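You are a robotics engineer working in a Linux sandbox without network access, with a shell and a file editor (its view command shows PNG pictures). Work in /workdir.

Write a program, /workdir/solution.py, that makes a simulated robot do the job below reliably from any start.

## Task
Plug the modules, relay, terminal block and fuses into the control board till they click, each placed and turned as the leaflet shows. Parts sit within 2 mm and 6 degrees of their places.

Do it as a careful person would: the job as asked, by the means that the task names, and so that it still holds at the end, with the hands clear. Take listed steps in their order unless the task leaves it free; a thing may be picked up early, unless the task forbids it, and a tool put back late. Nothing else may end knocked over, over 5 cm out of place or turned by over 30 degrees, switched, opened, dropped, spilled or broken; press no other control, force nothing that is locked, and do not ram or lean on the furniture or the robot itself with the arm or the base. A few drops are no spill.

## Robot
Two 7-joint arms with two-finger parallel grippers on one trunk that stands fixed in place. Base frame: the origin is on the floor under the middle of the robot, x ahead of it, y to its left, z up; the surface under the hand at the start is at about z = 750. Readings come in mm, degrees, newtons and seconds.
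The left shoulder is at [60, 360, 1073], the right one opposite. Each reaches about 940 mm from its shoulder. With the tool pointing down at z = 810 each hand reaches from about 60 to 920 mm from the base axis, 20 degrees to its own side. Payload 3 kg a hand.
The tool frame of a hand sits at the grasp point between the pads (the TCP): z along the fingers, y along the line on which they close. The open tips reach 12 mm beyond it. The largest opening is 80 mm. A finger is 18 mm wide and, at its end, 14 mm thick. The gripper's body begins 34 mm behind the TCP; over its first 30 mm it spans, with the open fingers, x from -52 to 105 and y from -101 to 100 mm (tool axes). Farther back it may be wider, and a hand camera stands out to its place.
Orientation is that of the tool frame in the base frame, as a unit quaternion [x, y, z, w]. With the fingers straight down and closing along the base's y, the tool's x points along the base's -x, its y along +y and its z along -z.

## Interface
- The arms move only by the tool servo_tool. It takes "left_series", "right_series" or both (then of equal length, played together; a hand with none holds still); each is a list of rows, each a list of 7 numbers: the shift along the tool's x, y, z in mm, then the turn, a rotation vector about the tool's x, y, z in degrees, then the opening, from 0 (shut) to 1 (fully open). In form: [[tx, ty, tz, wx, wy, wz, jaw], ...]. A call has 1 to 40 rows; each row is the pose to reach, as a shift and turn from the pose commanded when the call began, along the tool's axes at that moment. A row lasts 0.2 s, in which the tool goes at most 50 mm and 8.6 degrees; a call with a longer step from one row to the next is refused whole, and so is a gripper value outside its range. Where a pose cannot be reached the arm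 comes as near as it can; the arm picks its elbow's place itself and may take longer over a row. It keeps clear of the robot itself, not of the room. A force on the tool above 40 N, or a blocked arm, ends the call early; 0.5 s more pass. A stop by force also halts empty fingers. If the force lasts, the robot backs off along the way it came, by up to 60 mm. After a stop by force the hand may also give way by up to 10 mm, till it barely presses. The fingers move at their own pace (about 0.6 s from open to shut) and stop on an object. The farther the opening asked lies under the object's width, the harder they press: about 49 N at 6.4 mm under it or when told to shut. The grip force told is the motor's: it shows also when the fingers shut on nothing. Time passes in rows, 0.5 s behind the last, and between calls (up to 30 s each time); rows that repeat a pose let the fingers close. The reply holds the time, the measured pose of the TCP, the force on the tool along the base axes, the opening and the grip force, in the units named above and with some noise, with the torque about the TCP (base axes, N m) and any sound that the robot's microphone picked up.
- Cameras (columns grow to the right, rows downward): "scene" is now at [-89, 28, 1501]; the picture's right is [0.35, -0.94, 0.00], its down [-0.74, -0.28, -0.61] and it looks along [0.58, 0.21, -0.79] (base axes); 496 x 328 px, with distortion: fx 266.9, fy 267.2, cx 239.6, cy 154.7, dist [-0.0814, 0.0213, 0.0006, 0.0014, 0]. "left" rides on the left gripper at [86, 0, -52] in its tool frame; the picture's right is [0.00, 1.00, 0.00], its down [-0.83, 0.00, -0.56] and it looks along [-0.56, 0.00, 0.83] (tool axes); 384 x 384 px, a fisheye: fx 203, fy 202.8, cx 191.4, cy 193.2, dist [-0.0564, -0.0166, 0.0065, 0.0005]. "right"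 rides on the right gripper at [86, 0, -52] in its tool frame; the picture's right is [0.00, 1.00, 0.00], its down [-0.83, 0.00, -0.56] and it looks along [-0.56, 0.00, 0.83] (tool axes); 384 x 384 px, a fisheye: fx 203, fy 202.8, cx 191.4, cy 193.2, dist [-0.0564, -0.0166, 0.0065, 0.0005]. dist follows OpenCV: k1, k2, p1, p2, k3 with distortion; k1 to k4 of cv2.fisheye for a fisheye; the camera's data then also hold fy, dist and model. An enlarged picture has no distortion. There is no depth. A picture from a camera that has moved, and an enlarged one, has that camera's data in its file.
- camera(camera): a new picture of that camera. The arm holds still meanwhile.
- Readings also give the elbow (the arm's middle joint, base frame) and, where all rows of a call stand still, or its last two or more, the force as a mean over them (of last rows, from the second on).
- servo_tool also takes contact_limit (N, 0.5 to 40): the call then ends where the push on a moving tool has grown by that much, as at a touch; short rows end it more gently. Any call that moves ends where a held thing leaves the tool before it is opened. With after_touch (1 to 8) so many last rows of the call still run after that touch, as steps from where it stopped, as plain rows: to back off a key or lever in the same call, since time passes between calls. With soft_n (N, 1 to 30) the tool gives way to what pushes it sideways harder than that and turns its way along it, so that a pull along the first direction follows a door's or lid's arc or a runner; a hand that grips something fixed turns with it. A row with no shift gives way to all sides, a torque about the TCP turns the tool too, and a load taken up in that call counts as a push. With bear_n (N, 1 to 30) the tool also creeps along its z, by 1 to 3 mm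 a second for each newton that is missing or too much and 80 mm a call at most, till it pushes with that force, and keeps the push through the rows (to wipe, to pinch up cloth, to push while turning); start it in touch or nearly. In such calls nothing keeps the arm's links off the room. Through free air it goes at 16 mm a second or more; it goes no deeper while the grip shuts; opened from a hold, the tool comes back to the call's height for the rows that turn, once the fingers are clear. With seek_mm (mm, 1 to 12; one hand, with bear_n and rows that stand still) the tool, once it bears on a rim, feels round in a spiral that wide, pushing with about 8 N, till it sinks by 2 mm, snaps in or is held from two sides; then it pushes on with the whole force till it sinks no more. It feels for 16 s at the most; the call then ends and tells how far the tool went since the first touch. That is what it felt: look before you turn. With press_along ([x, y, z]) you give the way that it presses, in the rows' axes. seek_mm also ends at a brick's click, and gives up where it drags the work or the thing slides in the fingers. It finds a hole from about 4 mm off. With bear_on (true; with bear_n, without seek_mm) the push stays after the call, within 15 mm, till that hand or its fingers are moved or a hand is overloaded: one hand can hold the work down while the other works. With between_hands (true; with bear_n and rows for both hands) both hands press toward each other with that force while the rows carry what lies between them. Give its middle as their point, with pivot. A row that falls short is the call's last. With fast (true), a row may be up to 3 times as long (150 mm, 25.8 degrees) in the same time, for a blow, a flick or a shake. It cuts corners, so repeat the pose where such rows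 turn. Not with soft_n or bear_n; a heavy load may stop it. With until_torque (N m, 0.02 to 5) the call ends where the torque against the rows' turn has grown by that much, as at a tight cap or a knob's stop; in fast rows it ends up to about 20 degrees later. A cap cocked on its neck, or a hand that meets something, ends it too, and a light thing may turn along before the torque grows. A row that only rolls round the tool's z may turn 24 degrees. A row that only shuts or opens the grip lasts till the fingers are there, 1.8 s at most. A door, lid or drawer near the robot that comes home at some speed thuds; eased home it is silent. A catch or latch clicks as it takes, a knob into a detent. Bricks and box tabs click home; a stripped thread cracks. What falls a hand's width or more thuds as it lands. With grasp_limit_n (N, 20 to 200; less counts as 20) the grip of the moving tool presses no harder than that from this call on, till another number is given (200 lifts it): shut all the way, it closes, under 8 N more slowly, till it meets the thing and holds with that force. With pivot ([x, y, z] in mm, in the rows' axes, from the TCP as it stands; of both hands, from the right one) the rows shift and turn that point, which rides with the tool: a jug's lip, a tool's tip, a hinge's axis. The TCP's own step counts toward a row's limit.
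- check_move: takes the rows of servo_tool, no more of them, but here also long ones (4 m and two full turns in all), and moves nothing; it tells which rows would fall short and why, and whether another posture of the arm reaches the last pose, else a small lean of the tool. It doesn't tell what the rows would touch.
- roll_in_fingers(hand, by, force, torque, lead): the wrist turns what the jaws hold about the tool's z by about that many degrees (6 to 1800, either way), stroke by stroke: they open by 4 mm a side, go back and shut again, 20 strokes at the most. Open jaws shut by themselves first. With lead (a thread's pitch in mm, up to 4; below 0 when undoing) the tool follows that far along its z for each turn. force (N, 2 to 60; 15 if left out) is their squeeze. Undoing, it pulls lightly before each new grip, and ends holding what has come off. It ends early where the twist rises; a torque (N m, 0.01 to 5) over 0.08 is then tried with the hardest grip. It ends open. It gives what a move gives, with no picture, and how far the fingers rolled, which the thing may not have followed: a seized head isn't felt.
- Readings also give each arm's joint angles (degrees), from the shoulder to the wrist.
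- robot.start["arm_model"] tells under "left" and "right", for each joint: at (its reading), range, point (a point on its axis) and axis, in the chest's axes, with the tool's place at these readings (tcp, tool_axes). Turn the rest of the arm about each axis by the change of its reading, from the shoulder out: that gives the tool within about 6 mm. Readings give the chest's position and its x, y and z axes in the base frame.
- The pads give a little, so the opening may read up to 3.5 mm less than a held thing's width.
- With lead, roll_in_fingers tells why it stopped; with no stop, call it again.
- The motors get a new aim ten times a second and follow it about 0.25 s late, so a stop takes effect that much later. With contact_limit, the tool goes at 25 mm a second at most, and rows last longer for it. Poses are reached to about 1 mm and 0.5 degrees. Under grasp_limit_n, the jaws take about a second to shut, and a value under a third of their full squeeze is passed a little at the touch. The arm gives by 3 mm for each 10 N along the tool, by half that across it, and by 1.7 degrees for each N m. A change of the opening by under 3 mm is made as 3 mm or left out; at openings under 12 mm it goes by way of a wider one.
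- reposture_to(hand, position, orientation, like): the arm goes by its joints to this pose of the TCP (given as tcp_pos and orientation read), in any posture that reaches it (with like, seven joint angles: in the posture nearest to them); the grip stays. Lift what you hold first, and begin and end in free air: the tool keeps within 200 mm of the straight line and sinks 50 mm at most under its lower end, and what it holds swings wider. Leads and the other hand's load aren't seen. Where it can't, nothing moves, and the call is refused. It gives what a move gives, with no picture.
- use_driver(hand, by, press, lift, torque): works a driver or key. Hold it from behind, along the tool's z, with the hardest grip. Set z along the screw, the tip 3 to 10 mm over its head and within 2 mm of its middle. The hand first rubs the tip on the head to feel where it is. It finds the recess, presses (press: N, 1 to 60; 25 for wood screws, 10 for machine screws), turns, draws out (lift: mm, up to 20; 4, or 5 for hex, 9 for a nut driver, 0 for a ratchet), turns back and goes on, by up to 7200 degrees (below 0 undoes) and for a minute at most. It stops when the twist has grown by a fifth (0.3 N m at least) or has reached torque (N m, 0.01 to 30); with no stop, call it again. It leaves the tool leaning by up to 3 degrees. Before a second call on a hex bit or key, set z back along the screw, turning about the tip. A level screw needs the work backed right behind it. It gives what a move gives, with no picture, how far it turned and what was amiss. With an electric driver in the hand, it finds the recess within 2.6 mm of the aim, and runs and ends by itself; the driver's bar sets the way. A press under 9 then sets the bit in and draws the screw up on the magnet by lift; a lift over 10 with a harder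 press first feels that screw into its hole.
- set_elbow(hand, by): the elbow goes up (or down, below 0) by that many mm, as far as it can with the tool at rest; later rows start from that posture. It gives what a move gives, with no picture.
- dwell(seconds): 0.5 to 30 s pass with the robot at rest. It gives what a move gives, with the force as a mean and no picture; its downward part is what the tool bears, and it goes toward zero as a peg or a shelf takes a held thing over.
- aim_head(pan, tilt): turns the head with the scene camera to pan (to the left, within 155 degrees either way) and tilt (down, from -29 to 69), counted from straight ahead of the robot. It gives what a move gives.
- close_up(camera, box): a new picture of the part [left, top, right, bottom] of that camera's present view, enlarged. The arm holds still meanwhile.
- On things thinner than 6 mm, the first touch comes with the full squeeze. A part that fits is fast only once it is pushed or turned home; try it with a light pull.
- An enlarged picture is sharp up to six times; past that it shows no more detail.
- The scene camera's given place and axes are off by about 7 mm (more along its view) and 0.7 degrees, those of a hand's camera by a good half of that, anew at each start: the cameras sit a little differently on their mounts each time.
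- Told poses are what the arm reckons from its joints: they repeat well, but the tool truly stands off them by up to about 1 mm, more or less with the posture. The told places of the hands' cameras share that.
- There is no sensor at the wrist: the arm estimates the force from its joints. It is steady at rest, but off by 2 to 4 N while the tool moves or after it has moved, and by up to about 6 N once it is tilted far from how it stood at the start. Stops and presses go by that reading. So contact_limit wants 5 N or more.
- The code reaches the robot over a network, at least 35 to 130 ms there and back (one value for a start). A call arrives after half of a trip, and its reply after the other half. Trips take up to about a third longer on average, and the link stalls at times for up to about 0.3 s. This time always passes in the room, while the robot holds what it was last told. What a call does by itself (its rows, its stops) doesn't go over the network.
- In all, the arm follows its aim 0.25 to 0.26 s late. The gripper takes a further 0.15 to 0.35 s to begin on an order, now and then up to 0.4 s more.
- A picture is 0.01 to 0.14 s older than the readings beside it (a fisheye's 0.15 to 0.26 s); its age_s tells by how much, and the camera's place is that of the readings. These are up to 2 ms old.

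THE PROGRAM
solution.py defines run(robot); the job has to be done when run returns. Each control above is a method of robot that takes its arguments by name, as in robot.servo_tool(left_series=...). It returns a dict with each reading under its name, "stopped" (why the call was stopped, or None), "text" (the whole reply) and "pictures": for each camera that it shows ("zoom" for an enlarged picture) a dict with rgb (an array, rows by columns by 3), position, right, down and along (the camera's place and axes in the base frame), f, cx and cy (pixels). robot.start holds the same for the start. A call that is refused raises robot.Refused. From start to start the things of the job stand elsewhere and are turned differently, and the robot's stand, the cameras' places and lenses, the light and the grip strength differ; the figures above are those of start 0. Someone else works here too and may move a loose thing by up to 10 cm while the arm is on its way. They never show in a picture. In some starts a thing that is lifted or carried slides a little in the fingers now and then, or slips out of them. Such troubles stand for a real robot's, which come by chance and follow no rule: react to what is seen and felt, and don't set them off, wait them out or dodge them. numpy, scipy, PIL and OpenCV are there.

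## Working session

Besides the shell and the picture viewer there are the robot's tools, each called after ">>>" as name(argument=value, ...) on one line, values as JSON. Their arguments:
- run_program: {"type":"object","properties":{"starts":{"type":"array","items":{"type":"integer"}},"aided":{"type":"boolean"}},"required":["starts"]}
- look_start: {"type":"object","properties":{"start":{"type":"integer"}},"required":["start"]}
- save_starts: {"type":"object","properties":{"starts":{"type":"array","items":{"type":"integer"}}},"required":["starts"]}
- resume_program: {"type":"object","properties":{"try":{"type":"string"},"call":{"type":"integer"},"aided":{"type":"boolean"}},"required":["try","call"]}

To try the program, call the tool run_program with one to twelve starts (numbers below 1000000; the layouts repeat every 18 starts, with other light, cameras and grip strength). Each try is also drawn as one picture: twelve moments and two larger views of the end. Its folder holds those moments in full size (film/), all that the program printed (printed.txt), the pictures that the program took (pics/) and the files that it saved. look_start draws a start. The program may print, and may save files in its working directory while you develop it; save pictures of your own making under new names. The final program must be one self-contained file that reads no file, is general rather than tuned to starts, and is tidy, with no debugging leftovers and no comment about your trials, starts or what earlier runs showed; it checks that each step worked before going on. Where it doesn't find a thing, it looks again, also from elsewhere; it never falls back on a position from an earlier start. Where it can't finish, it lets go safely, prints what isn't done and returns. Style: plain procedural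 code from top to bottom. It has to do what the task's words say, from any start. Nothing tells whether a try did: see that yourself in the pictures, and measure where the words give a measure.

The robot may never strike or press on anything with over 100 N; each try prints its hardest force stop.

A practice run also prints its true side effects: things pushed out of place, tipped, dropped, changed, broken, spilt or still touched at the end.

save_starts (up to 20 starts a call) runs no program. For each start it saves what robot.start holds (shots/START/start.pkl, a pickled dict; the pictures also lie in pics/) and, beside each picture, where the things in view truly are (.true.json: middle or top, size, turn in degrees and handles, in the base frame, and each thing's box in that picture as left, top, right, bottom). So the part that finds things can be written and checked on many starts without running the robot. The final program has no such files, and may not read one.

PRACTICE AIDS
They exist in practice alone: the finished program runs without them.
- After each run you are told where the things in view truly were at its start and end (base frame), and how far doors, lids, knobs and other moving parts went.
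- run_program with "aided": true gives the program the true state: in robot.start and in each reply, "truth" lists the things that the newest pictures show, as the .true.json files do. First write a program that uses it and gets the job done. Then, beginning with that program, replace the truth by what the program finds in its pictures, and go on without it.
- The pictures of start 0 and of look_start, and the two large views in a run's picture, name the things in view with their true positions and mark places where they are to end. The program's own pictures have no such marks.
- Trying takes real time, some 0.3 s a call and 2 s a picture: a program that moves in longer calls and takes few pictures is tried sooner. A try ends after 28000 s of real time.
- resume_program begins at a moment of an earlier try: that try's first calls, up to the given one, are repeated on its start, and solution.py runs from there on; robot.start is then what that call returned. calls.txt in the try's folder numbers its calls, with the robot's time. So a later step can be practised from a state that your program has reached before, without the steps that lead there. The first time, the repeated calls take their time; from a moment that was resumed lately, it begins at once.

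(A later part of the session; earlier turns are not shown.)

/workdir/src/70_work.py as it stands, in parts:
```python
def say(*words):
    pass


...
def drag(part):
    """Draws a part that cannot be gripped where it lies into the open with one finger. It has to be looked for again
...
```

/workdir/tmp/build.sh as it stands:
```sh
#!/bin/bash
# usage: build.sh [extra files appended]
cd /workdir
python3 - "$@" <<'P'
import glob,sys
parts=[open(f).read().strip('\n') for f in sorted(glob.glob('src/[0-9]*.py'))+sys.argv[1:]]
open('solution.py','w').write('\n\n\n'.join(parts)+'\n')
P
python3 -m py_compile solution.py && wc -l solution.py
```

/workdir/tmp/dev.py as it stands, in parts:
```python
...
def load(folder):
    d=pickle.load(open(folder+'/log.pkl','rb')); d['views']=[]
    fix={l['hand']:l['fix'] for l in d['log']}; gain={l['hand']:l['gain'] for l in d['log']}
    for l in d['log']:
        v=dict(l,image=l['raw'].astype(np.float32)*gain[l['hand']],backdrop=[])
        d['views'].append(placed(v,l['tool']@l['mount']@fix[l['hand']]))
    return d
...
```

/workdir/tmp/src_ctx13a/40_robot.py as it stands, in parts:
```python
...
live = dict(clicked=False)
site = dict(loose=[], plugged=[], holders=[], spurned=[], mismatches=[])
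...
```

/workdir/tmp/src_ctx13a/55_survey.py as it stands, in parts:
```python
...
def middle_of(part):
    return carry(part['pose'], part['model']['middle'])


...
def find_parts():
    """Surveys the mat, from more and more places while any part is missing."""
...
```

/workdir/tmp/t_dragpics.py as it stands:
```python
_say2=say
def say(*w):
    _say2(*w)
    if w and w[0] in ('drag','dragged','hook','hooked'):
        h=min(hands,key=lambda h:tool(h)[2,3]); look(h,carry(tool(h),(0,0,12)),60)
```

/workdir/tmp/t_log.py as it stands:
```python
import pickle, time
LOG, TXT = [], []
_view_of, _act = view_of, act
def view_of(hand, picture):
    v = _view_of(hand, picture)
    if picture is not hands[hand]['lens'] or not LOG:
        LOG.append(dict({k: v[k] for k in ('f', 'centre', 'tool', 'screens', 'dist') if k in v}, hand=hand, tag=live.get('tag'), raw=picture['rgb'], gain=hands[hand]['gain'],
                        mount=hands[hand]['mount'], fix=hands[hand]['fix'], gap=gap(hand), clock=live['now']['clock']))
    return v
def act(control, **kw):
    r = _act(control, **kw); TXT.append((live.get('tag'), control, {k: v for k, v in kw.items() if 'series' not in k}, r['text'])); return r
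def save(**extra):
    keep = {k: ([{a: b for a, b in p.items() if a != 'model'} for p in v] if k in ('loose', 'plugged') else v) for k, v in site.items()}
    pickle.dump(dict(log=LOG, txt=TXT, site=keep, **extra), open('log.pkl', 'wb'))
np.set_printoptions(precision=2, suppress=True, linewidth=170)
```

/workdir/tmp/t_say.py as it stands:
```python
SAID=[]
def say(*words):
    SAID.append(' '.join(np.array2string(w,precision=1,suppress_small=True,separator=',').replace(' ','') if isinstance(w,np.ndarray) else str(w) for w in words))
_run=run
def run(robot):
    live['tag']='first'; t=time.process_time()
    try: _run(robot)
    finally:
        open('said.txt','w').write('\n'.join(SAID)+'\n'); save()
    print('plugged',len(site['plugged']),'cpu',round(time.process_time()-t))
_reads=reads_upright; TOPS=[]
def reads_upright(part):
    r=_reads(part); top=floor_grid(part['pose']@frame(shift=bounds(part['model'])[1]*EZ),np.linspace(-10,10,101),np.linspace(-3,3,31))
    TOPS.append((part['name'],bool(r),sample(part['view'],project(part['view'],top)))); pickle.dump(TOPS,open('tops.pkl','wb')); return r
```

```bash
cd /workdir; grep -v "^board seen\|^locate" runs/055_start11/said.txt | cut -c1-170
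```

```text
board cost 1.43
survey 2 ['pr', 'te', 'pu', 'pu', 're', 'pu', 'bl', 're', 'gr']
way processor False [-21.6,-117.6,7.4]
way terminal block False [38.2,-143.9,5.7]
way purple driver False [-91.,-75.8,6.3]
way purple driver False [-219.1,7.2,5.9]
way relay False [116.9,-134.4,6.7]
way purple driver False [-59.1,-164.8,6.4]
way blue fuse True [97.8,45.7,10.4]
way red fuse False [248.,-122.4,-0.4]
way green driver False [186.,-166.1,3.6]
===== blue fuse 26
plan left drag [0.,-8.,0.,-0.] 0 [97.8,45.7,10.4]
hook [0.1,-0.4,-0.1,0.3,-0.1,0.3] [-62.8,-16.8,0.] [0.3,1.4,0.5]
hooked [-63.2,-17.,0.6,0.,0.1,-0.3] None [-0.1,1.8,0.5]
survey 2 ['pr', 'te', 're', 'pu', 'pu', 'pu', 'bl', 're', 'gr']
MOVED [-18.4,-13.3,-9.]
===== green driver 86
plan left drag [12.,0.,0.,-0.] 0 [186.,-166.1,3.6]
drag [0.6,-0.3,1.2,0.1,-0.2,-0.1] [39.,-22.5,0.] 10.1 [0.8,1.9,0.9]
dragged [9.2,-5.5,0.6,0.2,0.3,0.3] None [-5.6,3.2,8.5]
dragged [19.7,-11.1,2.9,0.,0.2,0.2] None [-1.4,5.1,10.1]
dragged [27.3,-16.8,-14.3,0.,0.2,0.1] None [-5.5,3.5,8.7]
survey 2 ['pr', 'te', 're', 'pu', 'pu', 'pu', 'bl', 're', 'gr']
MOVED [-1.8,-3.4,1.9]
===== processor 158
no plan
survey 2 ['pr', 'te', 'pu', 're', 'pu', 'pu', 're', 'bl', 'gr']
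MOVED [0.,-1.1,0.8]
===== blue fuse 194
plan left drag [0.,-8.,0.,-0.] 0 [97.6,44.5,10.5]
survey 2 ['pr', 'te', 're', 'pu', 'pu', 'pu', 'bl', 're', 'gr']
MOVED [-17.2,-13.4,-9.]
===== relay 236
plan left drag [0.,0.,0.,-0.] 0 [116.9,-134.4,6.7]
plan right drag [7.3,3.3,0.,114.] 0 [116.2,-134.9,7.5]
drag [0.4,0.7,0.2,0.6,-0.1,0.] [32.5,-56.3,0.] 10.0 [-1.,-0.9,1.8]
dragged [5.6,-7.7,-0.2,0.7,-0.2,0.2] None [-2.6,1.9,8.4]
dragged [10.7,-16.,-0.1,0.6,-0.3,0.2] None [-2.6,2.9,9.]
dragged [16.,-25.8,-0.2,0.8,-0.3,0.1] None [-2.6,4.1,10.]
dragged [21.4,-35.,-0.2,0.6,-0.3,0.2] None [-5.6,3.6,10.]
dragged [27.2,-45.2,-0.1,0.7,-0.2,0.1] None [-3.7,2.9,8.]
survey 2 ['pr', 'te', 're', 'pu', 'pu', 'pu', 'bl', 're', 'gr']
MOVED [28.,-47.6,0.1]
```

```bash
cd /workdir && head -5 runs/055_start11/calls.txt | cut -c1-150; cat > tmp/t_hook.py <<'E'
def assemble():
    find_parts()
    for name in ('green driver','processor','red fuse','purple driver'):
        part=next(p for p in site['loose'] if p['name']==name)
        before=middle_of(part).copy()
        say('=====', name, round(live['now']['clock']))
        drag(part); find_parts()
        after=min((middle_of(p) for p in site['loose'] if p['name']==name), key=lambda m: np.linalg.norm(m-before), default=before*0)
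        say('MOVED', after-before)
_set_up=set_up
def set_up(robot):
    class R: start=pickle.load(open('/workdir/shots/11/start.pkl','rb'))
    if 'arm_model' in robot.start and len(robot.start.get('pictures',{}))==3: return _set_up(robot)
    _set_up(R); live.update(robot=robot,now=robot.start)
E
grep -n "robot.start\|'robot'\].start" src/*.py; sed -n '/^def find_board/,/^def /p' src/*.py
```

```text
1 0.1 s camera
2 2.7 s reposture_to
3 5.5 s reposture_to
4 5.5 s close_up
5 5.6 s close_up
src/40_robot.py:111:    live.update(robot=robot, now=robot.start)
src/40_robot.py:113:        lens = robot.start['pictures'][hand]
src/40_robot.py:115:        model = robot.start['arm_model'][hand]
src/40_robot.py:116:        chest = posed(robot.start['chest axes'], robot.start['chest position'])
def find_board():
    """Finds the board roughly from high above, moving aside if it is not in sight; tells whether that worked."""
    start = tool('left')
    for shift in ((0, 0, 0), (120, -80, 0), (60, -200, 0)):
        if any(shift):
            glide('left', frame(shift=shift) @ start, contact_limit=15)
        view = glance('left')
        ahead = np.r_[tool('left')[:2, 3] + (280, -130), TABLE]
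        hands['left']['gain'] *= balance(view, ahead)
        board, cost = flat_search(BOARD, view, TABLE + BOARD_HEIGHT, ahead, 400, 4, range(0, 360, 5))
        say('board cost', round(cost, 2))
        if cost < 1.7:
            measure_site(view, board)
            return True
    return False
CREDIBLE = 0.5
LAYERS = [(8, (-280, 340), (-220, 200)), (29, (-84, 85), (-54, 55))]
STATIONS = [(-70, -45, 180), (120, -45, 180), (220, -80, 170), (60, 10, 200, 90), (-20, 10, 200, -90), (-130, 20, 170),
            (60, 30, 170)]


def station(x, y, z, heading=0, lean=0):
```

```bash
cd /workdir && tmp/build.sh tmp/t_log.py tmp/t_say.py tmp/t_dragpics.py tmp/t_hook.py
```

```text
2033 solution.py
```

>>> resume_program(try="055_start11", call=1)

```text
start 11: the program ran to its end; ended at 297 s after 260 calls; force stops 0; side effects: none; picture: runs/056_start11/film.png
truly, at the start (base frame, mm): purple driver module middle [604.0, 498.0, 759.0], turned 137.0 degrees; purple driver module middle [433.0, 339.0, 759.0], turned 171.0 degrees; purple driver module middle [522.0, 371.0, 759.0], turned -117.0 degrees; green driver module middle [433.0, 96.0, 759.0], turned -133.0 degrees; processor module middle [480.0, 301.0, 760.0], turned 80.0 degrees; red blade fuse middle [475.0, 34.0, 754.0], turned -166.0 degrees; blue blade fuse middle [642.0, 182.0, 763.0], turned 74.0 degrees; orange relay middle [463.0, 164.0, 760.0], turned 17.0 degrees; terminal block middle [454.0, 242.0, 758.0], turned -115.0 degrees; glue bottle cap middle [570.0, -170.0, 901.0], turned -90.0 degrees; glue bottle middle [570.0, -170.0, 821.0], turned -90.0 degrees; parts holder middle [587.0, 90.0, 759.0], turned -90.0 degrees; control board leaflet middle [807.0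, 264.0, 885.0], turned -97.0 degrees
truly, at the end (base frame, mm): purple driver module middle [604.0, 498.0, 759.0], turned 137.0 degrees; purple driver module middle [433.0, 339.0, 759.0], turned 171.0 degrees; purple driver module middle [519.0, 408.0, 759.0], turned -102.0 degrees; green driver module middle [488.0, 105.0, 759.0], turned -96.0 degrees; processor module middle [496.0, 291.0, 760.0], turned 69.0 degrees; red blade fuse middle [471.0, 56.0, 754.0], turned -171.0 degrees; blue blade fuse middle [642.0, 182.0, 763.0], turned 74.0 degrees; orange relay middle [463.0, 164.0, 760.0], turned 17.0 degrees; terminal block middle [454.0, 242.0, 758.0], turned -115.0 degrees; glue bottle cap middle [570.0, -170.0, 901.0], turned -90.0 degrees; glue bottle middle [570.0, -170.0, 821.0], turned -90.0 degrees
Not plugged in: processor, purple driver, purple driver, purple driver, green driver, relay, terminal block, red fuse, blue fuse
plugged 0 cpu 187
```

```bash
cd /workdir; grep -v "^board seen\|^locate" runs/056_start11/said.txt | cut -c1-170
```

```text
board cost 1.4
survey 2 ['pr', 'te', 're', 'pu', 'pu', 'pu', 'bl', 're', 'gr']
===== green driver 25
plan left drag [0.,0.,0.,-0.] 0 [185.,-165.2,6.1]
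hook [0.1,-0.7,0.7,0.3,0.,-0.1] [62.8,16.8,0.] [-1.2,2.3,0.9]
hooked [62.4,17.1,-0.4,-0.2,-0.1,-0.1] None [-0.9,1.1,-0.2]
survey 2 ['pr', 'te', 're', 'pu', 'pu', 'pu', 'bl', 're', 'gr']
MOVED [55.4,8.9,-1.1]
===== processor 87
plan left drag [0.,0.,0.,0.] 0 [-21.8,-117.4,6.8]
hook [0.4,-0.2,0.4,-0.,0.1,0.1] [17.7,-17.7,0.] [-0.4,3.1,0.8]
hooked [17.8,-16.2,0.,-0.,0.1,0.1] None [-0.1,0.7,0.]
survey 2 ['pr', 'te', 're', 'pu', 'pu', 'pu', 'bl', 're', 'gr']
MOVED [15.7,-10.7,0.1]
===== red fuse 145
plan left drag [0.,0.,0.,0.] 0 [247.6,-122.5,-0.5]
hook [0.1,0.2,0.2,-0.,0.1,0.1] [-6.5,24.1,0.] [-1.5,-0.4,0.3]
hooked [-5.8,24.1,0.5,0.2,-0.3,0.1] None [0.5,0.6,0.9]
survey 2 ['pr', 'te', 're', 'pu', 'pu', 'pu', 'bl', 're', 'gr']
MOVED [-3.7,22.,0.2]
===== purple driver 204
plan left drag [0.,0.,0.,-0.] 0 [-91.4,-75.7,5.9]
hook [-0.2,0.1,-0.1,0.,-0.1,-0.] [0.,45.,0.] [-0.5,0.4,0.5]
hooked [0.2,44.8,0.2,0.,-0.1,0.1] None [-0.7,0.6,1.7]
survey 2 ['pr', 'te', 're', 'pu', 'pu', 'pu', 'bl', 're', 'gr']
MOVED [-3.,37.6,1.6]
```

```bash
cd /workdir && python3 tmp/final.py && cp solution.py tmp/final_v3.py && cp -r src tmp/src_v3 && wc -l solution.py && diff tmp/final_v2.py solution.py | head -150
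```

```text
shadows in misfit_table {'name'}
shadows in block_edges {'k'}
shadows in make_model {'k', 'blocks'}
shadows in driver_blocks {'k'}
shadows in cast {'k'}
shadows in edge_profiles {'k'}
shadows in best_peaks {'k'}
shadows in slid {'k'}
shadows in flat_search {'k'}
shadows in wanted {'name'}
shadows in seat_for {'name'}
shadows in spots_in {'name'}
shadows in parts_at {'name'}
shadows in side_grips {'k'}
shadows in free_places {'k'}
shadows in work_on {'name'}
shadows in assemble {'name'}
lines 1937 long [] say 0
1937 solution.py
1417a1418,1440
> def touching_poses(part, room, like):
>     """The poses and openings in which a fingertip can stand on the part's top. The wider the jaws stand, the farther
>     a finger reaches to the side of the hand."""
>     top = np.r_[middle_of(part)[:2], heights(part).max()]
>     leans = (0, -8, 8, -15, 15, -19, -23, 23, -26, -29, 30, -33, 38, 44, 50, 56)
>     for lean, tilt, opening, side in itertools.product(leans, (0, 12), (4, 40, 79), (1, -1)):
>         tip = frame(shift=(8.5 * np.sign(lean), side * (opening / 2 + (12 if tilt else 7)), -12))
>         slanted = frame((-side * tilt, 0, 0)) @ frame((0, lean, 0)) @ tip
>         for pose in (downward(heading, top) @ slanted for heading in range(0, 360, 6)):
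>             if (not like or close(pose, like['pose'], 45, 15)) and clearance(hand_solids(pose, opening), room) >= 0:
>                 yield pose, opening
> 
> 
> def hooked(part, pose, opening, shift):
>     """The pose moved against the shift and lowered, so that the finger stands behind the part, not on its top."""
>     body = solids(part['pose'], *bounds(part['model']), 2)
>     for mm in range(12, 48, 3):
>         behind = frame(shift=-mm * unit(shift) - 0.6 * np.ptp(heights(part)) * EZ) @ pose
>         if clearance(hand_solids(behind, opening), body) >= 0:
>             break
>     return behind
> 
> 
1419,1434c1442,1452
<     """The hands and poses in which a fingertip can bear on the part's top and draw it into the open. The jaws are
<     ajar, so that nothing gets wedged between them."""
<     top, shifts = np.r_[middle_of(part)[:2], heights(part).max()], open_ways(part, rooms['left'])
<     tilts = (0, -13, 13, -20, 20, -25, 25, -30, 30, -35, 35)
<     leans = (0, -15, 15, -23, -26, -29, -33, 30, 38, 44, 50, 56)
<     slants = sorted(itertools.product(tilts, leans), key=np.linalg.norm) if shifts else []
<     for (tilt, lean), ahead in itertools.product(slants, (0, 5)):
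<         tip = frame(shift=(8.5 * np.sign(lean), -15 * np.sign(tilt) if tilt else 9, -12))
<         slanted = frame((tilt, 0, 0)) @ frame((0, lean, 0)) @ tip
<         poses = [downward(heading, top + ahead * unit(shifts[0])) @ slanted for heading in range(0, 360, 5)]
<         poses = [pose for pose in poses if not like or close(pose, like['pose'], 15, 15)]
<         poses = [pose for pose in poses if clearance(hand_solids(pose, 4), rooms['left']) >= 0]
<         for pose, shift, hand in itertools.product(poses, shifts, hands):
<             drawn = [frame(shift=share * shift) @ pose for share in (0, 0.5, 1)]
<             if posture_through(hand, drawn, 4, rooms[hand], True) is not None:
<                 yield hand, dict(at=inverse(part['pose']) @ pose, use='drag', opening=4, shift=shift)
---
>     """The hands and poses from which a finger can draw the part into the open: from behind it, or else by bearing on
>     its top."""
>     shifts = open_ways(part, rooms['left'])
>     for hook in (True, False) if shifts else ():
>         for (touch, opening), shift in itertools.product(touching_poses(part, rooms['left'], like), shifts):
>             pose = hooked(part, touch, opening, shift) if hook else touch
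>             drawn = [frame(shift=share * shift) @ pose for share in (1, 0.75, 0.5, 0.25, 0)]
>             for hand in hands:
>                 if posture_through(hand, drawn, opening, rooms[hand], True) is not None:
>                     yield hand, dict(at=inverse(part['pose']) @ pose, use='drag', opening=opening, shift=shift,
>                                      hook=hook)
1837a1856,1870
> def rub_along(plan):
>     """Sets a fingertip on the part's top and draws it on in slow, short strokes, as long as it does not slide off."""
>     hand = plan['hand']
>     glide(hand, raised(plan['pose'], 7), contact_limit=12)
>     press = float(np.clip(force(hand)[2] + 9, 4, 14))
>     feel_to(hand, raised(plan['pose'], -5), 12)
>     touch = tool(hand)
>     for _ in range(int(np.linalg.norm(plan['shift']) / 11)):
>         drawn = [frame(shift=max(mm, 0) * unit(plan['shift'])) @ tool(hand) for mm in range(-3, 12)]
>         reply = act('servo_tool', **{hand + '_series': rows_for(hand, drawn)}, bear_n=press, contact_limit=20,
>                     press_along=(-tool(hand)[2, :3]).tolist())
>         if reply['stopped'] or apart(tool(hand), touch)[2] < -4:
>             break
> 
> 
1839,1840c1872,1873
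<     """Draws a part that cannot be gripped where it lies into the open, under a fingertip. It has to be looked for
<     again afterwards, so this tells that its place is not known."""
---
>     """Draws a part that cannot be gripped where it lies into the open with one finger. It has to be looked for again
>     afterwards, so this tells that its place is not known."""
1844,1850c1877,1881
<         glide(hand, raised(plan['pose'], 7), contact_limit=12)
<         press = float(np.clip(force(hand)[2] + 5, 2, 12))
<         feel_to(hand, raised(plan['pose'], -5), 12)
<         drawn = [frame(shift=share * plan['shift']) @ tool(hand) for share in np.linspace(0, 1, 12)]
<         act('servo_tool', **{hand + '_series': rows_for(hand, drawn)}, bear_n=press, contact_limit=18,
<             press_along=(-tool(hand)[2, :3]).tolist())
<         glide(hand, raised(tool(hand), 7))
---
>         if not plan['hook']:
>             rub_along(plan)
>         elif feel_to(hand, plan['pose'], 12):
>             glide(hand, frame(shift=plan['shift']) @ plan['pose'], 4, contact_limit=10)
>         glide(hand, raised(tool(hand), 7), contact_limit=15)
```

>>> run_program(starts=[111,112,113,114,115,116,117,118,119,120,121,122])

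```text
start 111: the program ran to its end; ended at 801 s after 898 calls; force stops 1, the hardest at 44 N; side effects: mb driver z on the floor; picture: runs/057_start111/film.png
truly, at the start (base frame, mm): purple driver module middle [429.0, 479.0, 759.0], turned -101.0 degrees; purple driver module middle [424.0, 308.0, 759.0], turned 2.0 degrees; purple driver module middle [675.0, 403.0, 759.0], turned -100.0 degrees; green driver module middle [672.0, 320.0, 759.0], turned 19.0 degrees; processor module middle [447.0, 212.0, 760.0], turned -2.0 degrees; red blade fuse middle [481.0, 260.0, 754.0], turned -58.0 degrees; blue blade fuse middle [684.0, 249.0, 754.0], turned 14.0 degrees; orange relay middle [517.0, 234.0, 760.0], turned 170.0 degrees; terminal block middle [468.0, 385.0, 758.0], turned -43.0 degrees; glue bottle cap middle [570.0, -20.0, 901.0], turned -90.0 degrees; glue bottle middle [570.0, -20.0, 821.0], turned -90.0 degrees; parts holder middle [587.0, 240.0, 759.0], turned -90.0 degrees; desk lamp middle [951.0, -50.0, 978.0], turned -60.0 degrees
truly, at the end (base frame, mm): purple driver module middle [627.0, 449.0, 783.0], turned -90.0 degrees; purple driver module middle [627.0, 487.0, 783.0], turned -89.0 degrees; green driver module middle [672.0, 320.0, 759.0], turned 19.0 degrees; processor module middle [575.0, 477.0, 780.0], turned -90.0 degrees; red blade fuse middle [481.0, 260.0, 754.0], turned -58.0 degrees; blue blade fuse middle [684.0, 249.0, 754.0], turned 14.0 degrees; orange relay middle [517.0, 234.0, 760.0], turned 170.0 degrees; terminal block middle [467.0, 384.0, 758.0], turned -45.0 degrees; glue bottle cap middle [570.0, -20.0, 901.0], turned -90.0 degrees; glue bottle middle [570.0, -20.0,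 821.0], turned -90.0 degrees
Not plugged in: purple driver, green driver, relay, terminal block, red fuse, blue fuse

start 112: the program ran to its end; ended at 777 s after 844 calls; force stops 1, the hardest at 40 N; side effects: mb driver y on the floor; picture: runs/057_start112/film.png
truly, at the start (base frame, mm): purple driver module middle [407.0, 190.0, 759.0], turned 77.0 degrees; purple driver module middle [589.0, 450.0, 759.0], turned -172.0 degrees; purple driver module middle [385.0, 91.0, 759.0], turned -105.0 degrees; green driver module middle [445.0, 97.0, 759.0], turned -104.0 degrees; processor module middle [457.0, 380.0, 760.0], turned 47.0 degrees; red blade fuse middle [386.0, 249.0, 754.0], turned 48.0 degrees; blue blade fuse middle [403.0, 306.0, 754.0], turned -74.0 degrees; orange relay middle [448.0, 147.0, 760.0], turned -88.0 degrees; terminal block middle [624.0, 142.0, 758.0], turned 30.0 degrees; glue bottle cap middle [520.0, -120.0, 901.0], turned -90.0 degrees; glue bottle middle [520.0, -120.0, 821.0], turned -90.0 degrees; parts holder middle [537.0, 140.0, 759.0], turned -90.0 degrees; control board leaflet middle [789.0, 320.0, 885.0], turned -90.0 degrees
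truly, at the end (base frame, mm): purple driver module middle [577.0, 349.0, 783.0], turned -90.0 degrees; purple driver module middle [577.0, 387.0, 783.0], turned -90.0 degrees; green driver module middle [445.0, 97.0, 759.0], turned -104.0 degrees; processor module middle [525.0, 377.0, 780.0], turned -90.0 degrees; red blade fuse middle [386.0, 249.0, 754.0], turned 48.0 degrees; blue blade fuse middle [403.0, 306.0, 754.0], turned -74.0 degrees; orange relay middle [448.0, 147.0, 760.0], turned -88.0 degrees; terminal block middle [624.0, 142.0, 758.0], turned 30.0 degrees; glue bottle cap middle [520.0, -120.0, 901.0], turned -90.0 degrees; glue bottle middle [520.0, -120.0, 821.0], turned -90.0 degrees
Not plugged in: purple driver, green driver, relay, terminal block, red fuse, blue fuse

start 113: the program ran to its end; ended at 959 s after 621 calls; force stops 1, the hardest at 47 N; side effects: none; picture: runs/057_start113/film.png
truly, at the start (base frame, mm): purple driver module middle [654.0, 403.0, 759.0], turned 106.0 degrees; purple driver module middle [533.0, 135.0, 759.0], turned -86.0 degrees; purple driver module middle [509.0, 259.0, 759.0], turned 73.0 degrees; green driver module middle [564.0, 438.0, 759.0], turned 54.0 degrees; processor module middle [534.0, 75.0, 760.0], turned 67.0 degrees; red blade fuse middle [555.0, 387.0, 754.0], turned -63.0 degrees; blue blade fuse middle [644.0, 176.0, 759.0], turned 1.0 degrees; orange relay middle [743.0, 66.0, 760.0], turned 90.0 degrees; terminal block middle [717.0, 118.0, 758.0], turned 59.0 degrees; glue bottle cap middle [620.0, -170.0, 901.0], turned -90.0 degrees; glue bottle middle [620.0, -170.0, 821.0], turned -90.0 degrees; parts holder middle [637.0, 90.0, 759.0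], turned -90.0 degrees
truly, at the end (base frame, mm): purple driver module middle [677.0, 261.0, 783.0], turned -90.0 degrees; purple driver module middle [677.0, 337.0, 783.0], turned -90.0 degrees; purple driver module middle [677.0, 299.0, 783.0], turned -90.0 degrees; green driver module middle [677.0, 223.0, 783.0], turned -90.0 degrees; processor module middle [625.0, 326.0, 781.0], turned -90.0 degrees; red blade fuse middle [641.0, 261.0, 781.0], turned -90.0 degrees; blue blade fuse middle [611.0, 261.0, 781.0], turned -90.0 degrees; orange relay middle [641.0, 222.0, 783.0], turned -90.0 degrees; terminal block middle [609.0, 222.0, 781.0], turned -90.0 degrees; glue bottle cap middle [620.0, -170.0, 901.0], turned -90.0 degrees; glue bottle middle [620.0, -170.0, 821.0], turned -90.0 degrees
All parts are plugged in.

start 114: the program ran to its end; ended at 1151 s after 751 calls; force stops 0; side effects: none; picture: runs/057_start114/film.png
truly, at the start (base frame, mm): purple driver module middle [549.0, 501.0, 759.0], turned -104.0 degrees; purple driver module middle [402.0, 142.0, 759.0], turned -32.0 degrees; purple driver module middle [470.0, 350.0, 759.0], turned 70.0 degrees; green driver module middle [399.0, 67.0, 759.0], turned 1.0 degrees; processor module middle [446.0, 228.0, 760.0], turned 69.0 degrees; red blade fuse middle [584.0, 158.0, 759.0], turned 120.0 degrees; blue blade fuse middle [457.0, 500.0, 754.0], turned 25.0 degrees; orange relay middle [596.0, 218.0, 760.0], turned -77.0 degrees; terminal block middle [390.0, 318.0, 758.0], turned 89.0 degrees; glue bottle cap middle [520.0, -120.0, 901.0], turned -90.0 degrees; glue bottle middle [520.0, -120.0, 821.0], turned -90.0 degrees; parts holder middle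 [540.0, 130.0, 759.0], turned -90.0 degrees; control board leaflet middle [782.0, 290.0, 885.0], turned -84.0 degrees
truly, at the end (base frame, mm): purple driver module middle [577.0, 311.0, 783.0], turned -90.0 degrees; purple driver module middle [577.0, 387.0, 783.0], turned -90.0 degrees; purple driver module middle [577.0, 349.0, 783.0], turned -90.0 degrees; green driver module middle [577.0, 273.0, 783.0], turned -90.0 degrees; processor module middle [525.0, 377.0, 780.0], turned -90.0 degrees; red blade fuse middle [541.0, 311.0, 781.0], turned -90.0 degrees; blue blade fuse middle [511.0, 311.0, 781.0], turned -89.0 degrees; orange relay middle [541.0, 272.0, 783.0], turned -90.0 degrees; terminal block middle [509.0, 272.0, 781.0], turned -90.0 degrees; glue bottle cap middle [520.0, -120.0, 901.0], turned -90.0 degrees; glue bottle middle [520.0, -120.0, 821.0], turned -90.0 degrees
All parts are plugged in.

start 115: the program ran to its end; ended at 1025 s after 636 calls; force stops 1, the hardest at 51 N; side effects: none; picture: runs/057_start115/film.png
truly, at the start (base frame, mm): purple driver module middle [461.0, 420.0, 759.0], turned 6.0 degrees; purple driver module middle [657.0, 451.0, 759.0], turned -85.0 degrees; purple driver module middle [620.0, 395.0, 759.0], turned 92.0 degrees; green driver module middle [495.0, 173.0, 759.0], turned -111.0 degrees; processor module middle [505.0, 237.0, 760.0], turned -106.0 degrees; red blade fuse middle [688.0, 229.0, 754.0], turned -65.0 degrees; blue blade fuse middle [515.0, 111.0, 754.0], turned -77.0 degrees; orange relay middle [420.0, 308.0, 760.0], turned -161.0 degrees; terminal block middle [682.0, 77.0, 758.0], turned -42.0 degrees; glue bottle cap middle [570.0,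 -170.0, 901.0], turned -90.0 degrees; parts holder middle [587.0, 90.0, 759.0], turned -90.0 degrees; glue bottle middle [570.0, -170.0, 821.0], turned -90.0 degrees; control board leaflet middle [815.0, 308.0, 885.0], turned -91.0 degrees
truly, at the end (base frame, mm): purple driver module middle [627.0, 337.0, 783.0], turned -90.0 degrees; purple driver module middle [627.0, 261.0, 783.0], turned -90.0 degrees; purple driver module middle [627.0, 299.0, 783.0], turned -90.0 degrees; green driver module middle [627.0, 223.0, 783.0], turned -90.0 degrees; processor module middle [575.0, 327.0, 780.0], turned -91.0 degrees; red blade fuse middle [591.0, 261.0, 781.0], turned -90.0 degrees; blue blade fuse middle [561.0, 261.0, 781.0], turned -91.0 degrees; orange relay middle [591.0, 222.0, 783.0], turned -91.0 degrees; terminal block middle [559.0, 222.0, 781.0], turned -90.0 degrees; glue bottle cap middle [570.0, -170.0, 901.0], turned -90.0 degrees; glue bottle middle [570.0, -170.0, 821.0], turned -90.0 degrees
All parts are plugged in.

start 116: the program ran to its end; ended at 1037 s after 631 calls; force stops 0; side effects: none; picture: runs/057_start116/film.png
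truly, at the start (base frame, mm): purple driver module middle [415.0, 300.0, 759.0], turned -116.0 degrees; purple driver module middle [337.0, 272.0, 759.0], turned -76.0 degrees; purple driver module middle [451.0, 462.0, 759.0], turned -59.0 degrees; green driver module middle [351.0, 196.0, 759.0], turned -43.0 degrees; processor module middle [346.0, 104.0, 760.0], turned 151.0 degrees; red blade fuse middle [397.0, 82.0, 754.0], turned 119.0 degrees; blue blade fuse middle [454.0, 210.0, 754.0], turned 97.0 degrees; orange relay middle [392.0, 360.0, 760.0], turned -81.0 degrees; terminal block middle [482.0, 149.0, 763.0], turned -46.0 degrees; glue bottle cap middle [470.0, -120.0, 901.0], turned -90.0 degrees; glue bottle middle [470.0, -120.0, 821.0], turned -90.0 degrees; parts holder middle [492.0, 135.0, 759.0], turned -95.0 degrees; control board leaflet middle [701.0, 288.0, 885.0], turned -90.0 degrees; desk lamp middle [851.0, -150.0, 978.0], turned -60.0 degrees
truly, at the end (base frame, mm): purple driver module middle [527.0, 349.0, 783.0], turned -90.0 degrees; purple driver module middle [527.0, 387.0, 783.0], turned -90.0 degrees; purple driver module middle [527.0, 311.0, 783.0], turned -90.0 degrees; green driver module middle [527.0, 273.0, 783.0], turned -90.0 degrees; processor module middle [475.0, 377.0, 780.0], turned -90.0 degrees; red blade fuse middle [491.0, 311.0, 781.0], turned -90.0 degrees; blue blade fuse middle [461.0, 311.0, 781.0], turned -90.0 degrees; orange relay middle [491.0, 272.0, 783.0], turned -89.0 degrees; terminal block middle [459.0, 272.0, 781.0], turned -90.0 degrees; glue bottle cap middle [470.0, -120.0, 901.0], turned -90.0 degrees; glue bottle middle [470.0, -120.0, 821.0], turned -90.0 degrees
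All parts are plugged in.

start 117: the program ran to its end; ended at 794 s after 771 calls; force stops 1, the hardest at 40 N; side effects: mb driver y on the floor; picture: runs/057_start117/film.png
truly, at the start (base frame, mm): purple driver module middle [451.0, 204.0, 759.0], turned 30.0 degrees; purple driver module middle [446.0, 400.0, 759.0], turned -1.0 degrees; purple driver module middle [625.0, 269.0, 759.0], turned -139.0 degrees; green driver module middle [453.0, 280.0, 759.0], turned -10.0 degrees; processor module middle [470.0, 458.0, 760.0], turned -86.0 degrees; red blade fuse middle [391.0, 190.0, 754.0], turned 85.0 degrees; blue blade fuse middle [461.0, 510.0, 754.0], turned -94.0 degrees; orange relay middle [629.0, 105.0, 760.0], turned -96.0 degrees; terminal block middle [577.0, 203.0, 758.0], turned 65.0 degrees; glue bottle cap middle [520.0, -120.0, 901.0], turned -90.0 degrees; parts holder middle [537.0, 140.0, 759.0], turned -90.0 degrees; glue bottle middle [520.0, -120.0, 821.0], turned -90.0 degrees; control board leaflet middle [780.0, 345.0, 885.0], turned -83.0 degrees
truly, at the end (base frame, mm): purple driver module middle [577.0, 387.0, 783.0], turned -91.0 degrees; purple driver module middle [-24.0, 550.0, 7.0], turned 14.0 degrees; purple driver module middle [577.0, 349.0, 783.0], turned -89.0 degrees; green driver module middle [453.0, 280.0, 759.0], turned -10.0 degrees; processor module middle [525.0, 376.0, 780.0], turned -90.0 degrees; red blade fuse middle [391.0, 190.0, 754.0], turned 84.0 degrees; blue blade fuse middle [461.0, 510.0, 754.0], turned -94.0 degrees; orange relay middle [629.0, 105.0, 760.0], turned -96.0 degrees; terminal block middle [577.0, 203.0, 758.0], turned 65.0 degrees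; glue bottle cap middle [520.0, -120.0, 901.0], turned -90.0 degrees; glue bottle middle [520.0, -120.0, 821.0], turned -90.0 degrees
Not plugged in: purple driver, green driver, relay, terminal block, red fuse, blue fuse

start 118: the program ran to its end; ended at 1213 s after 735 calls; force stops 0; side effects: none; picture: runs/057_start118/film.png
truly, at the start (base frame, mm): purple driver module middle [563.0, 498.0, 759.0], turned -137.0 degrees; purple driver module middle [568.0, 382.0, 759.0], turned -56.0 degrees; purple driver module middle [502.0, 240.0, 759.0], turned -87.0 degrees; green driver module middle [739.0, 209.0, 759.0], turned 126.0 degrees; processor module middle [497.0, 165.0, 760.0], turned 111.0 degrees; red blade fuse middle [743.0, 306.0, 754.0], turned 30.0 degrees; blue blade fuse middle [548.0, 140.0, 754.0], turned 39.0 degrees; orange relay middle [553.0, 261.0, 760.0], turned -17.0 degrees; terminal block middle [605.0, 193.0, 763.0], turned 77.0 degrees; glue bottle cap middle [620.0, -70.0, 901.0], turned -90.0 degrees; glue bottle middle [620.0, -70.0, 821.0], turned -90.0 degrees; parts holder middle [637.0, 190.0, 759.0], turned -90.0 degrees
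truly, at the end (base frame, mm): purple driver module middle [677.0, 361.0, 783.0], turned -89.0 degrees; purple driver module middle [677.0, 399.0, 783.0], turned -90.0 degrees; purple driver module middle [677.0, 437.0, 783.0], turned -90.0 degrees; green driver module middle [677.0, 323.0, 783.0], turned -90.0 degrees; processor module middle [625.0, 427.0, 780.0], turned -90.0 degrees; red blade fuse middle [641.0, 361.0, 781.0], turned -89.0 degrees; blue blade fuse middle [611.0, 361.0, 781.0], turned -89.0 degrees; orange relay middle [641.0, 322.0, 783.0], turned -91.0 degrees; terminal block middle [609.0, 322.0, 781.0], turned -90.0 degrees; glue bottle cap middle [620.0, -70.0, 901.0], turned -90.0 degrees; glue bottle middle [620.0, -70.0, 821.0], turned -90.0 degrees
All parts are plugged in.

start 119: the program ran to its end; ended at 1216 s after 810 calls; force stops 0; side effects: none; picture: runs/057_start119/film.png
truly, at the start (base frame, mm): purple driver module middle [604.0, 498.0, 759.0], turned 137.0 degrees; purple driver module middle [433.0, 339.0, 759.0], turned 171.0 degrees; purple driver module middle [522.0, 371.0, 759.0], turned -117.0 degrees; green driver module middle [433.0, 96.0, 759.0], turned -133.0 degrees; processor module middle [480.0, 301.0, 760.0], turned 80.0 degrees; red blade fuse middle [475.0, 34.0, 754.0], turned -166.0 degrees; blue blade fuse middle [642.0, 182.0, 763.0], turned 74.0 degrees; orange relay middle [463.0, 164.0, 760.0], turned 17.0 degrees; terminal block middle [454.0, 242.0, 758.0], turned -115.0 degrees; parts holder middle [587.0, 90.0, 759.0], turned -90.0 degrees; glue bottle cap middle [570.0, -170.0, 901.0], turned -90.0 degrees; glue bottle middle [570.0, -170.0, 821.0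], turned -90.0 degrees; control board leaflet middle [807.0, 264.0, 885.0], turned -97.0 degrees
truly, at the end (base frame, mm): purple driver module middle [627.0, 261.0, 783.0], turned -90.0 degrees; purple driver module middle [627.0, 337.0, 783.0], turned -89.0 degrees; purple driver module middle [627.0, 299.0, 783.0], turned -90.0 degrees; green driver module middle [627.0, 223.0, 783.0], turned -90.0 degrees; processor module middle [575.0, 327.0, 781.0], turned -90.0 degrees; red blade fuse middle [591.0, 261.0, 781.0], turned -90.0 degrees; blue blade fuse middle [561.0, 261.0, 781.0], turned -91.0 degrees; orange relay middle [591.0, 222.0, 783.0], turned -90.0 degrees; terminal block middle [559.0, 222.0, 781.0], turned -89.0 degrees; glue bottle cap middle [570.0, -170.0, 901.0], turned -90.0 degrees; glue bottle middle [570.0, -170.0, 821.0], turned -90.0 degrees
All parts are plugged in.

start 120: the program ran to its end; ended at 866 s after 559 calls; force stops 1, the hardest at 40 N; side effects: none; picture: runs/057_start120/film.png
truly, at the start (base frame, mm): purple driver module middle [487.0, 494.0, 759.0], turned 27.0 degrees; purple driver module middle [401.0, 87.0, 759.0], turned 121.0 degrees; purple driver module middle [432.0, 513.0, 759.0], turned 32.0 degrees; green driver module middle [337.0, 135.0, 759.0], turned -56.0 degrees; processor module middle [386.0, 214.0, 760.0], turned 38.0 degrees; red blade fuse middle [452.0, 67.0, 754.0], turned -148.0 degrees; blue blade fuse middle [405.0, 371.0, 754.0], turned 84.0 degrees; orange relay middle [569.0, 165.0, 760.0], turned -175.0 degrees; terminal block middle [404.0, 267.0, 758.0], turned -138.0 degrees; glue bottle cap middle [470.0, -120.0, 901.0], turned -90.0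 degrees; glue bottle middle [470.0, -120.0, 821.0], turned -90.0 degrees; parts holder middle [487.0, 140.0, 759.0], turned -90.0 degrees
truly, at the end (base frame, mm): purple driver module middle [527.0, 311.0, 783.0], turned -91.0 degrees; purple driver module middle [527.0, 387.0, 783.0], turned -90.0 degrees; purple driver module middle [527.0, 349.0, 783.0], turned -90.0 degrees; green driver module middle [527.0, 273.0, 783.0], turned -90.0 degrees; processor module middle [475.0, 377.0, 780.0], turned -90.0 degrees; red blade fuse middle [491.0, 311.0, 781.0], turned -91.0 degrees; blue blade fuse middle [461.0, 311.0, 781.0], turned -90.0 degrees; orange relay middle [491.0, 272.0, 783.0], turned -90.0 degrees; terminal block middle [459.0, 272.0, 781.0], turned -91.0 degrees; glue bottle cap middle [470.0, -120.0, 901.0], turned -90.0 degrees; glue bottle middle [470.0, -120.0, 821.0], turned -90.0 degrees
All parts are plugged in.

start 121: the program ran to its end; ended at 973 s after 603 calls; force stops 2, the hardest at 40 N; side effects: none; picture: runs/057_start121/film.png
truly, at the start (base frame, mm): purple driver module middle [354.0, 400.0, 759.0], turned 0.0 degrees; purple driver module middle [417.0, 453.0, 759.0], turned 65.0 degrees; purple driver module middle [340.0, 208.0, 759.0], turned -145.0 degrees; green driver module middle [388.0, 198.0, 759.0], turned 176.0 degrees; processor module middle [382.0, 291.0, 760.0], turned 163.0 degrees; red blade fuse middle [368.0, 344.0, 754.0], turned 106.0 degrees; blue blade fuse middle [327.0, 531.0, 754.0], turned -33.0 degrees; orange relay middle [380.0, 157.0, 760.0], turned 89.0 degrees; terminal block middle [492.0, 267.0, 758.0], turned 94.0 degrees; glue bottle cap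 middle [470.0, -70.0, 901.0], turned -90.0 degrees; glue bottle middle [470.0, -70.0, 821.0], turned -90.0 degrees; parts holder middle [487.0, 190.0, 759.0], turned -90.0 degrees
truly, at the end (base frame, mm): purple driver module middle [527.0, 399.0, 783.0], turned -90.0 degrees; purple driver module middle [527.0, 361.0, 783.0], turned -90.0 degrees; purple driver module middle [527.0, 437.0, 783.0], turned -90.0 degrees; green driver module middle [527.0, 323.0, 783.0], turned -90.0 degrees; processor module middle [475.0, 427.0, 780.0], turned -90.0 degrees; red blade fuse middle [491.0, 361.0, 781.0], turned -89.0 degrees; blue blade fuse middle [461.0, 361.0, 781.0], turned -89.0 degrees; orange relay middle [491.0, 322.0, 783.0], turned -90.0 degrees; terminal block middle [459.0, 322.0, 781.0], turned -90.0 degrees; glue bottle cap middle [470.0, -70.0, 901.0], turned -90.0 degrees; glue bottle middle [470.0, -70.0, 821.0], turned -90.0 degrees
All parts are plugged in.

start 122: the program ran to its end; ended at 986 s after 595 calls; force stops 0; side effects: none; picture: runs/057_start122/film.png
truly, at the start (base frame, mm): purple driver module middle [678.0, 517.0, 759.0], turned -109.0 degrees; purple driver module middle [561.0, 249.0, 759.0], turned 21.0 degrees; purple driver module middle [531.0, 515.0, 759.0], turned -122.0 degrees; green driver module middle [570.0, 378.0, 759.0], turned -157.0 degrees; processor module middle [522.0, 110.0, 760.0], turned 132.0 degrees; red blade fuse middle [485.0, 67.0, 754.0], turned -91.0 degrees; orange relay middle [728.0, 138.0, 760.0], turned 122.0 degrees; terminal block middle [509.0, 282.0, 758.0], turned -137.0 degrees; glue bottle cap middle [620.0, -120.0, 901.0], turned -90.0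 degrees; glue bottle middle [620.0, -120.0, 821.0], turned -90.0 degrees; parts holder middle [637.0, 140.0, 759.0], turned -90.0 degrees
truly, at the end (base frame, mm): purple driver module middle [677.0, 311.0, 783.0], turned -89.0 degrees; purple driver module middle [677.0, 387.0, 783.0], turned -90.0 degrees; purple driver module middle [677.0, 349.0, 783.0], turned -90.0 degrees; green driver module middle [677.0, 273.0, 783.0], turned -90.0 degrees; processor module middle [625.0, 377.0, 780.0], turned -90.0 degrees; red blade fuse middle [641.0, 311.0, 781.0], turned -91.0 degrees; blue blade fuse middle [611.0, 311.0, 781.0], turned -90.0 degrees; orange relay middle [641.0, 272.0, 783.0], turned -90.0 degrees; terminal block middle [609.0, 272.0, 781.0], turned -90.0 degrees; glue bottle cap middle [620.0, -120.0, 901.0], turned -90.0 degrees; glue bottle middle [620.0, -120.0, 821.0], turned -90.0 degrees
All parts are plugged in.
```

```bash
cd /workdir; ls runs/057_start111 runs/057_start111/pics | head -30; cat tmp/w.py; cat tmp/k5.py; sed -n 1,12p runs/057_start111/calls.txt | cut -c1-250; grep -n -i "thud\|slip\|left the" runs/057_start11[127]/calls.txt | cut -c1-250 | head -20
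```

```text
runs/057_start111:
calls.txt
film
film.png
pics
printed.txt
solution.py

runs/057_start111/pics:
000_left.json
000_left.png
000_right.json
000_right.png
000_scene.json
000_scene.png
001_left.json
001_left.png
005_zoom.json
005_zoom.png
006_zoom.json
006_zoom.png
008_zoom.json
008_zoom.png
009_left.json
009_left.png
013_right.json
013_right.png
014_zoom.json
014_zoom.png
015_zoom.json
import pickle,re,sys
# w.py RUN hand t0 t1 : calls between two clock readings
d=pickle.load(open('/workdir/runs/%s/log.pkl'%sys.argv[1],'rb')); T=d['txt']; h=sys.argv[2]
for i,u in enumerate(T):
    g=lambda k:([l.split(': ',1)[1] for l in u[3].split('\n') if l.startswith(k)]+[''])[0].replace(' ','')
    try: c=float(g('clock'))
    except: continue
    if float(sys.argv[3])<=c<=float(sys.argv[4]):
        st=([l for l in u[3].split('\n') if l.startswith('stopped')]+[''])[0]
        st=re.sub(r'.*?hand\): ','',st).replace('the force on the tool ','')[:40]
        print(u[1][:5],''.join('%s%s'%(k[0],v) for k,v in u[2].items() if k in('contact_limit','bear_n','grasp_limit_n')),g('clock'),g(h+'_tcp'),g(h+'_wrist'),g(h+'_finger'),g(h+'_gripper'),st,g('heard'))
import sys,glob,json,cv2,numpy as np,re
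run=sys.argv[1]; d=f'/workdir/runs/{run}/'
calls=[l.split() for l in open(d+'calls.txt') if l[0].isdigit()]
zooms=sorted(glob.glob(d+'pics/*_zoom.png'),key=lambda f:int(f.split('/')[-1].split('_')[0]))
zc=[int(c[0]) for c in calls if c[3]=='close_up']; assert len(zc)==len(zooms),(len(zc),len(zooms))
Z=dict(zip(zc,zooms))
if __name__=='__main__':
    if sys.argv[2]=='solo':
        kind={int(c[0]):c[3] for c in calls}
        want=[k for k in zc if k>=int(sys.argv[3]) and kind[k-1]=='servo_tool' and kind.get(k+1)!='close_up'][:int(sys.argv[4])]
    else: want=list(map(int,sys.argv[2:]))
    ims=[]
    for k in want:
        im=cv2.resize(cv2.imread(Z[k]),(200,200),interpolation=cv2.INTER_AREA); j=json.load(open(Z[k][:-3]+'json'))
        cv2.putText(im,str(k),(3,14),0,0.5,(0,255,255),1); ims.append(im)
        print(k,np.round(j['position']),np.round(j['along'],2),np.round(j['right'],2))
    while len(ims)%6: ims.append(np.zeros_like(ims[0]))
    cv2.imwrite('/workdir/tmp/k5.png',np.vstack([np.hstack(ims[i:i+6]) for i in range(0,len(ims),6)]))
1 0.1 s camera
2 2.9 s reposture_to
3 5.3 s reposture_to
4 5.4 s close_up
5 5.5 s close_up
6 7.7 s reposture_to
7 7.8 s close_up
8 7.9 s camera
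9 9.9 s reposture_to
10 13.5 s reposture_to
11 13.6 s camera
12 13.7 s close_up
```

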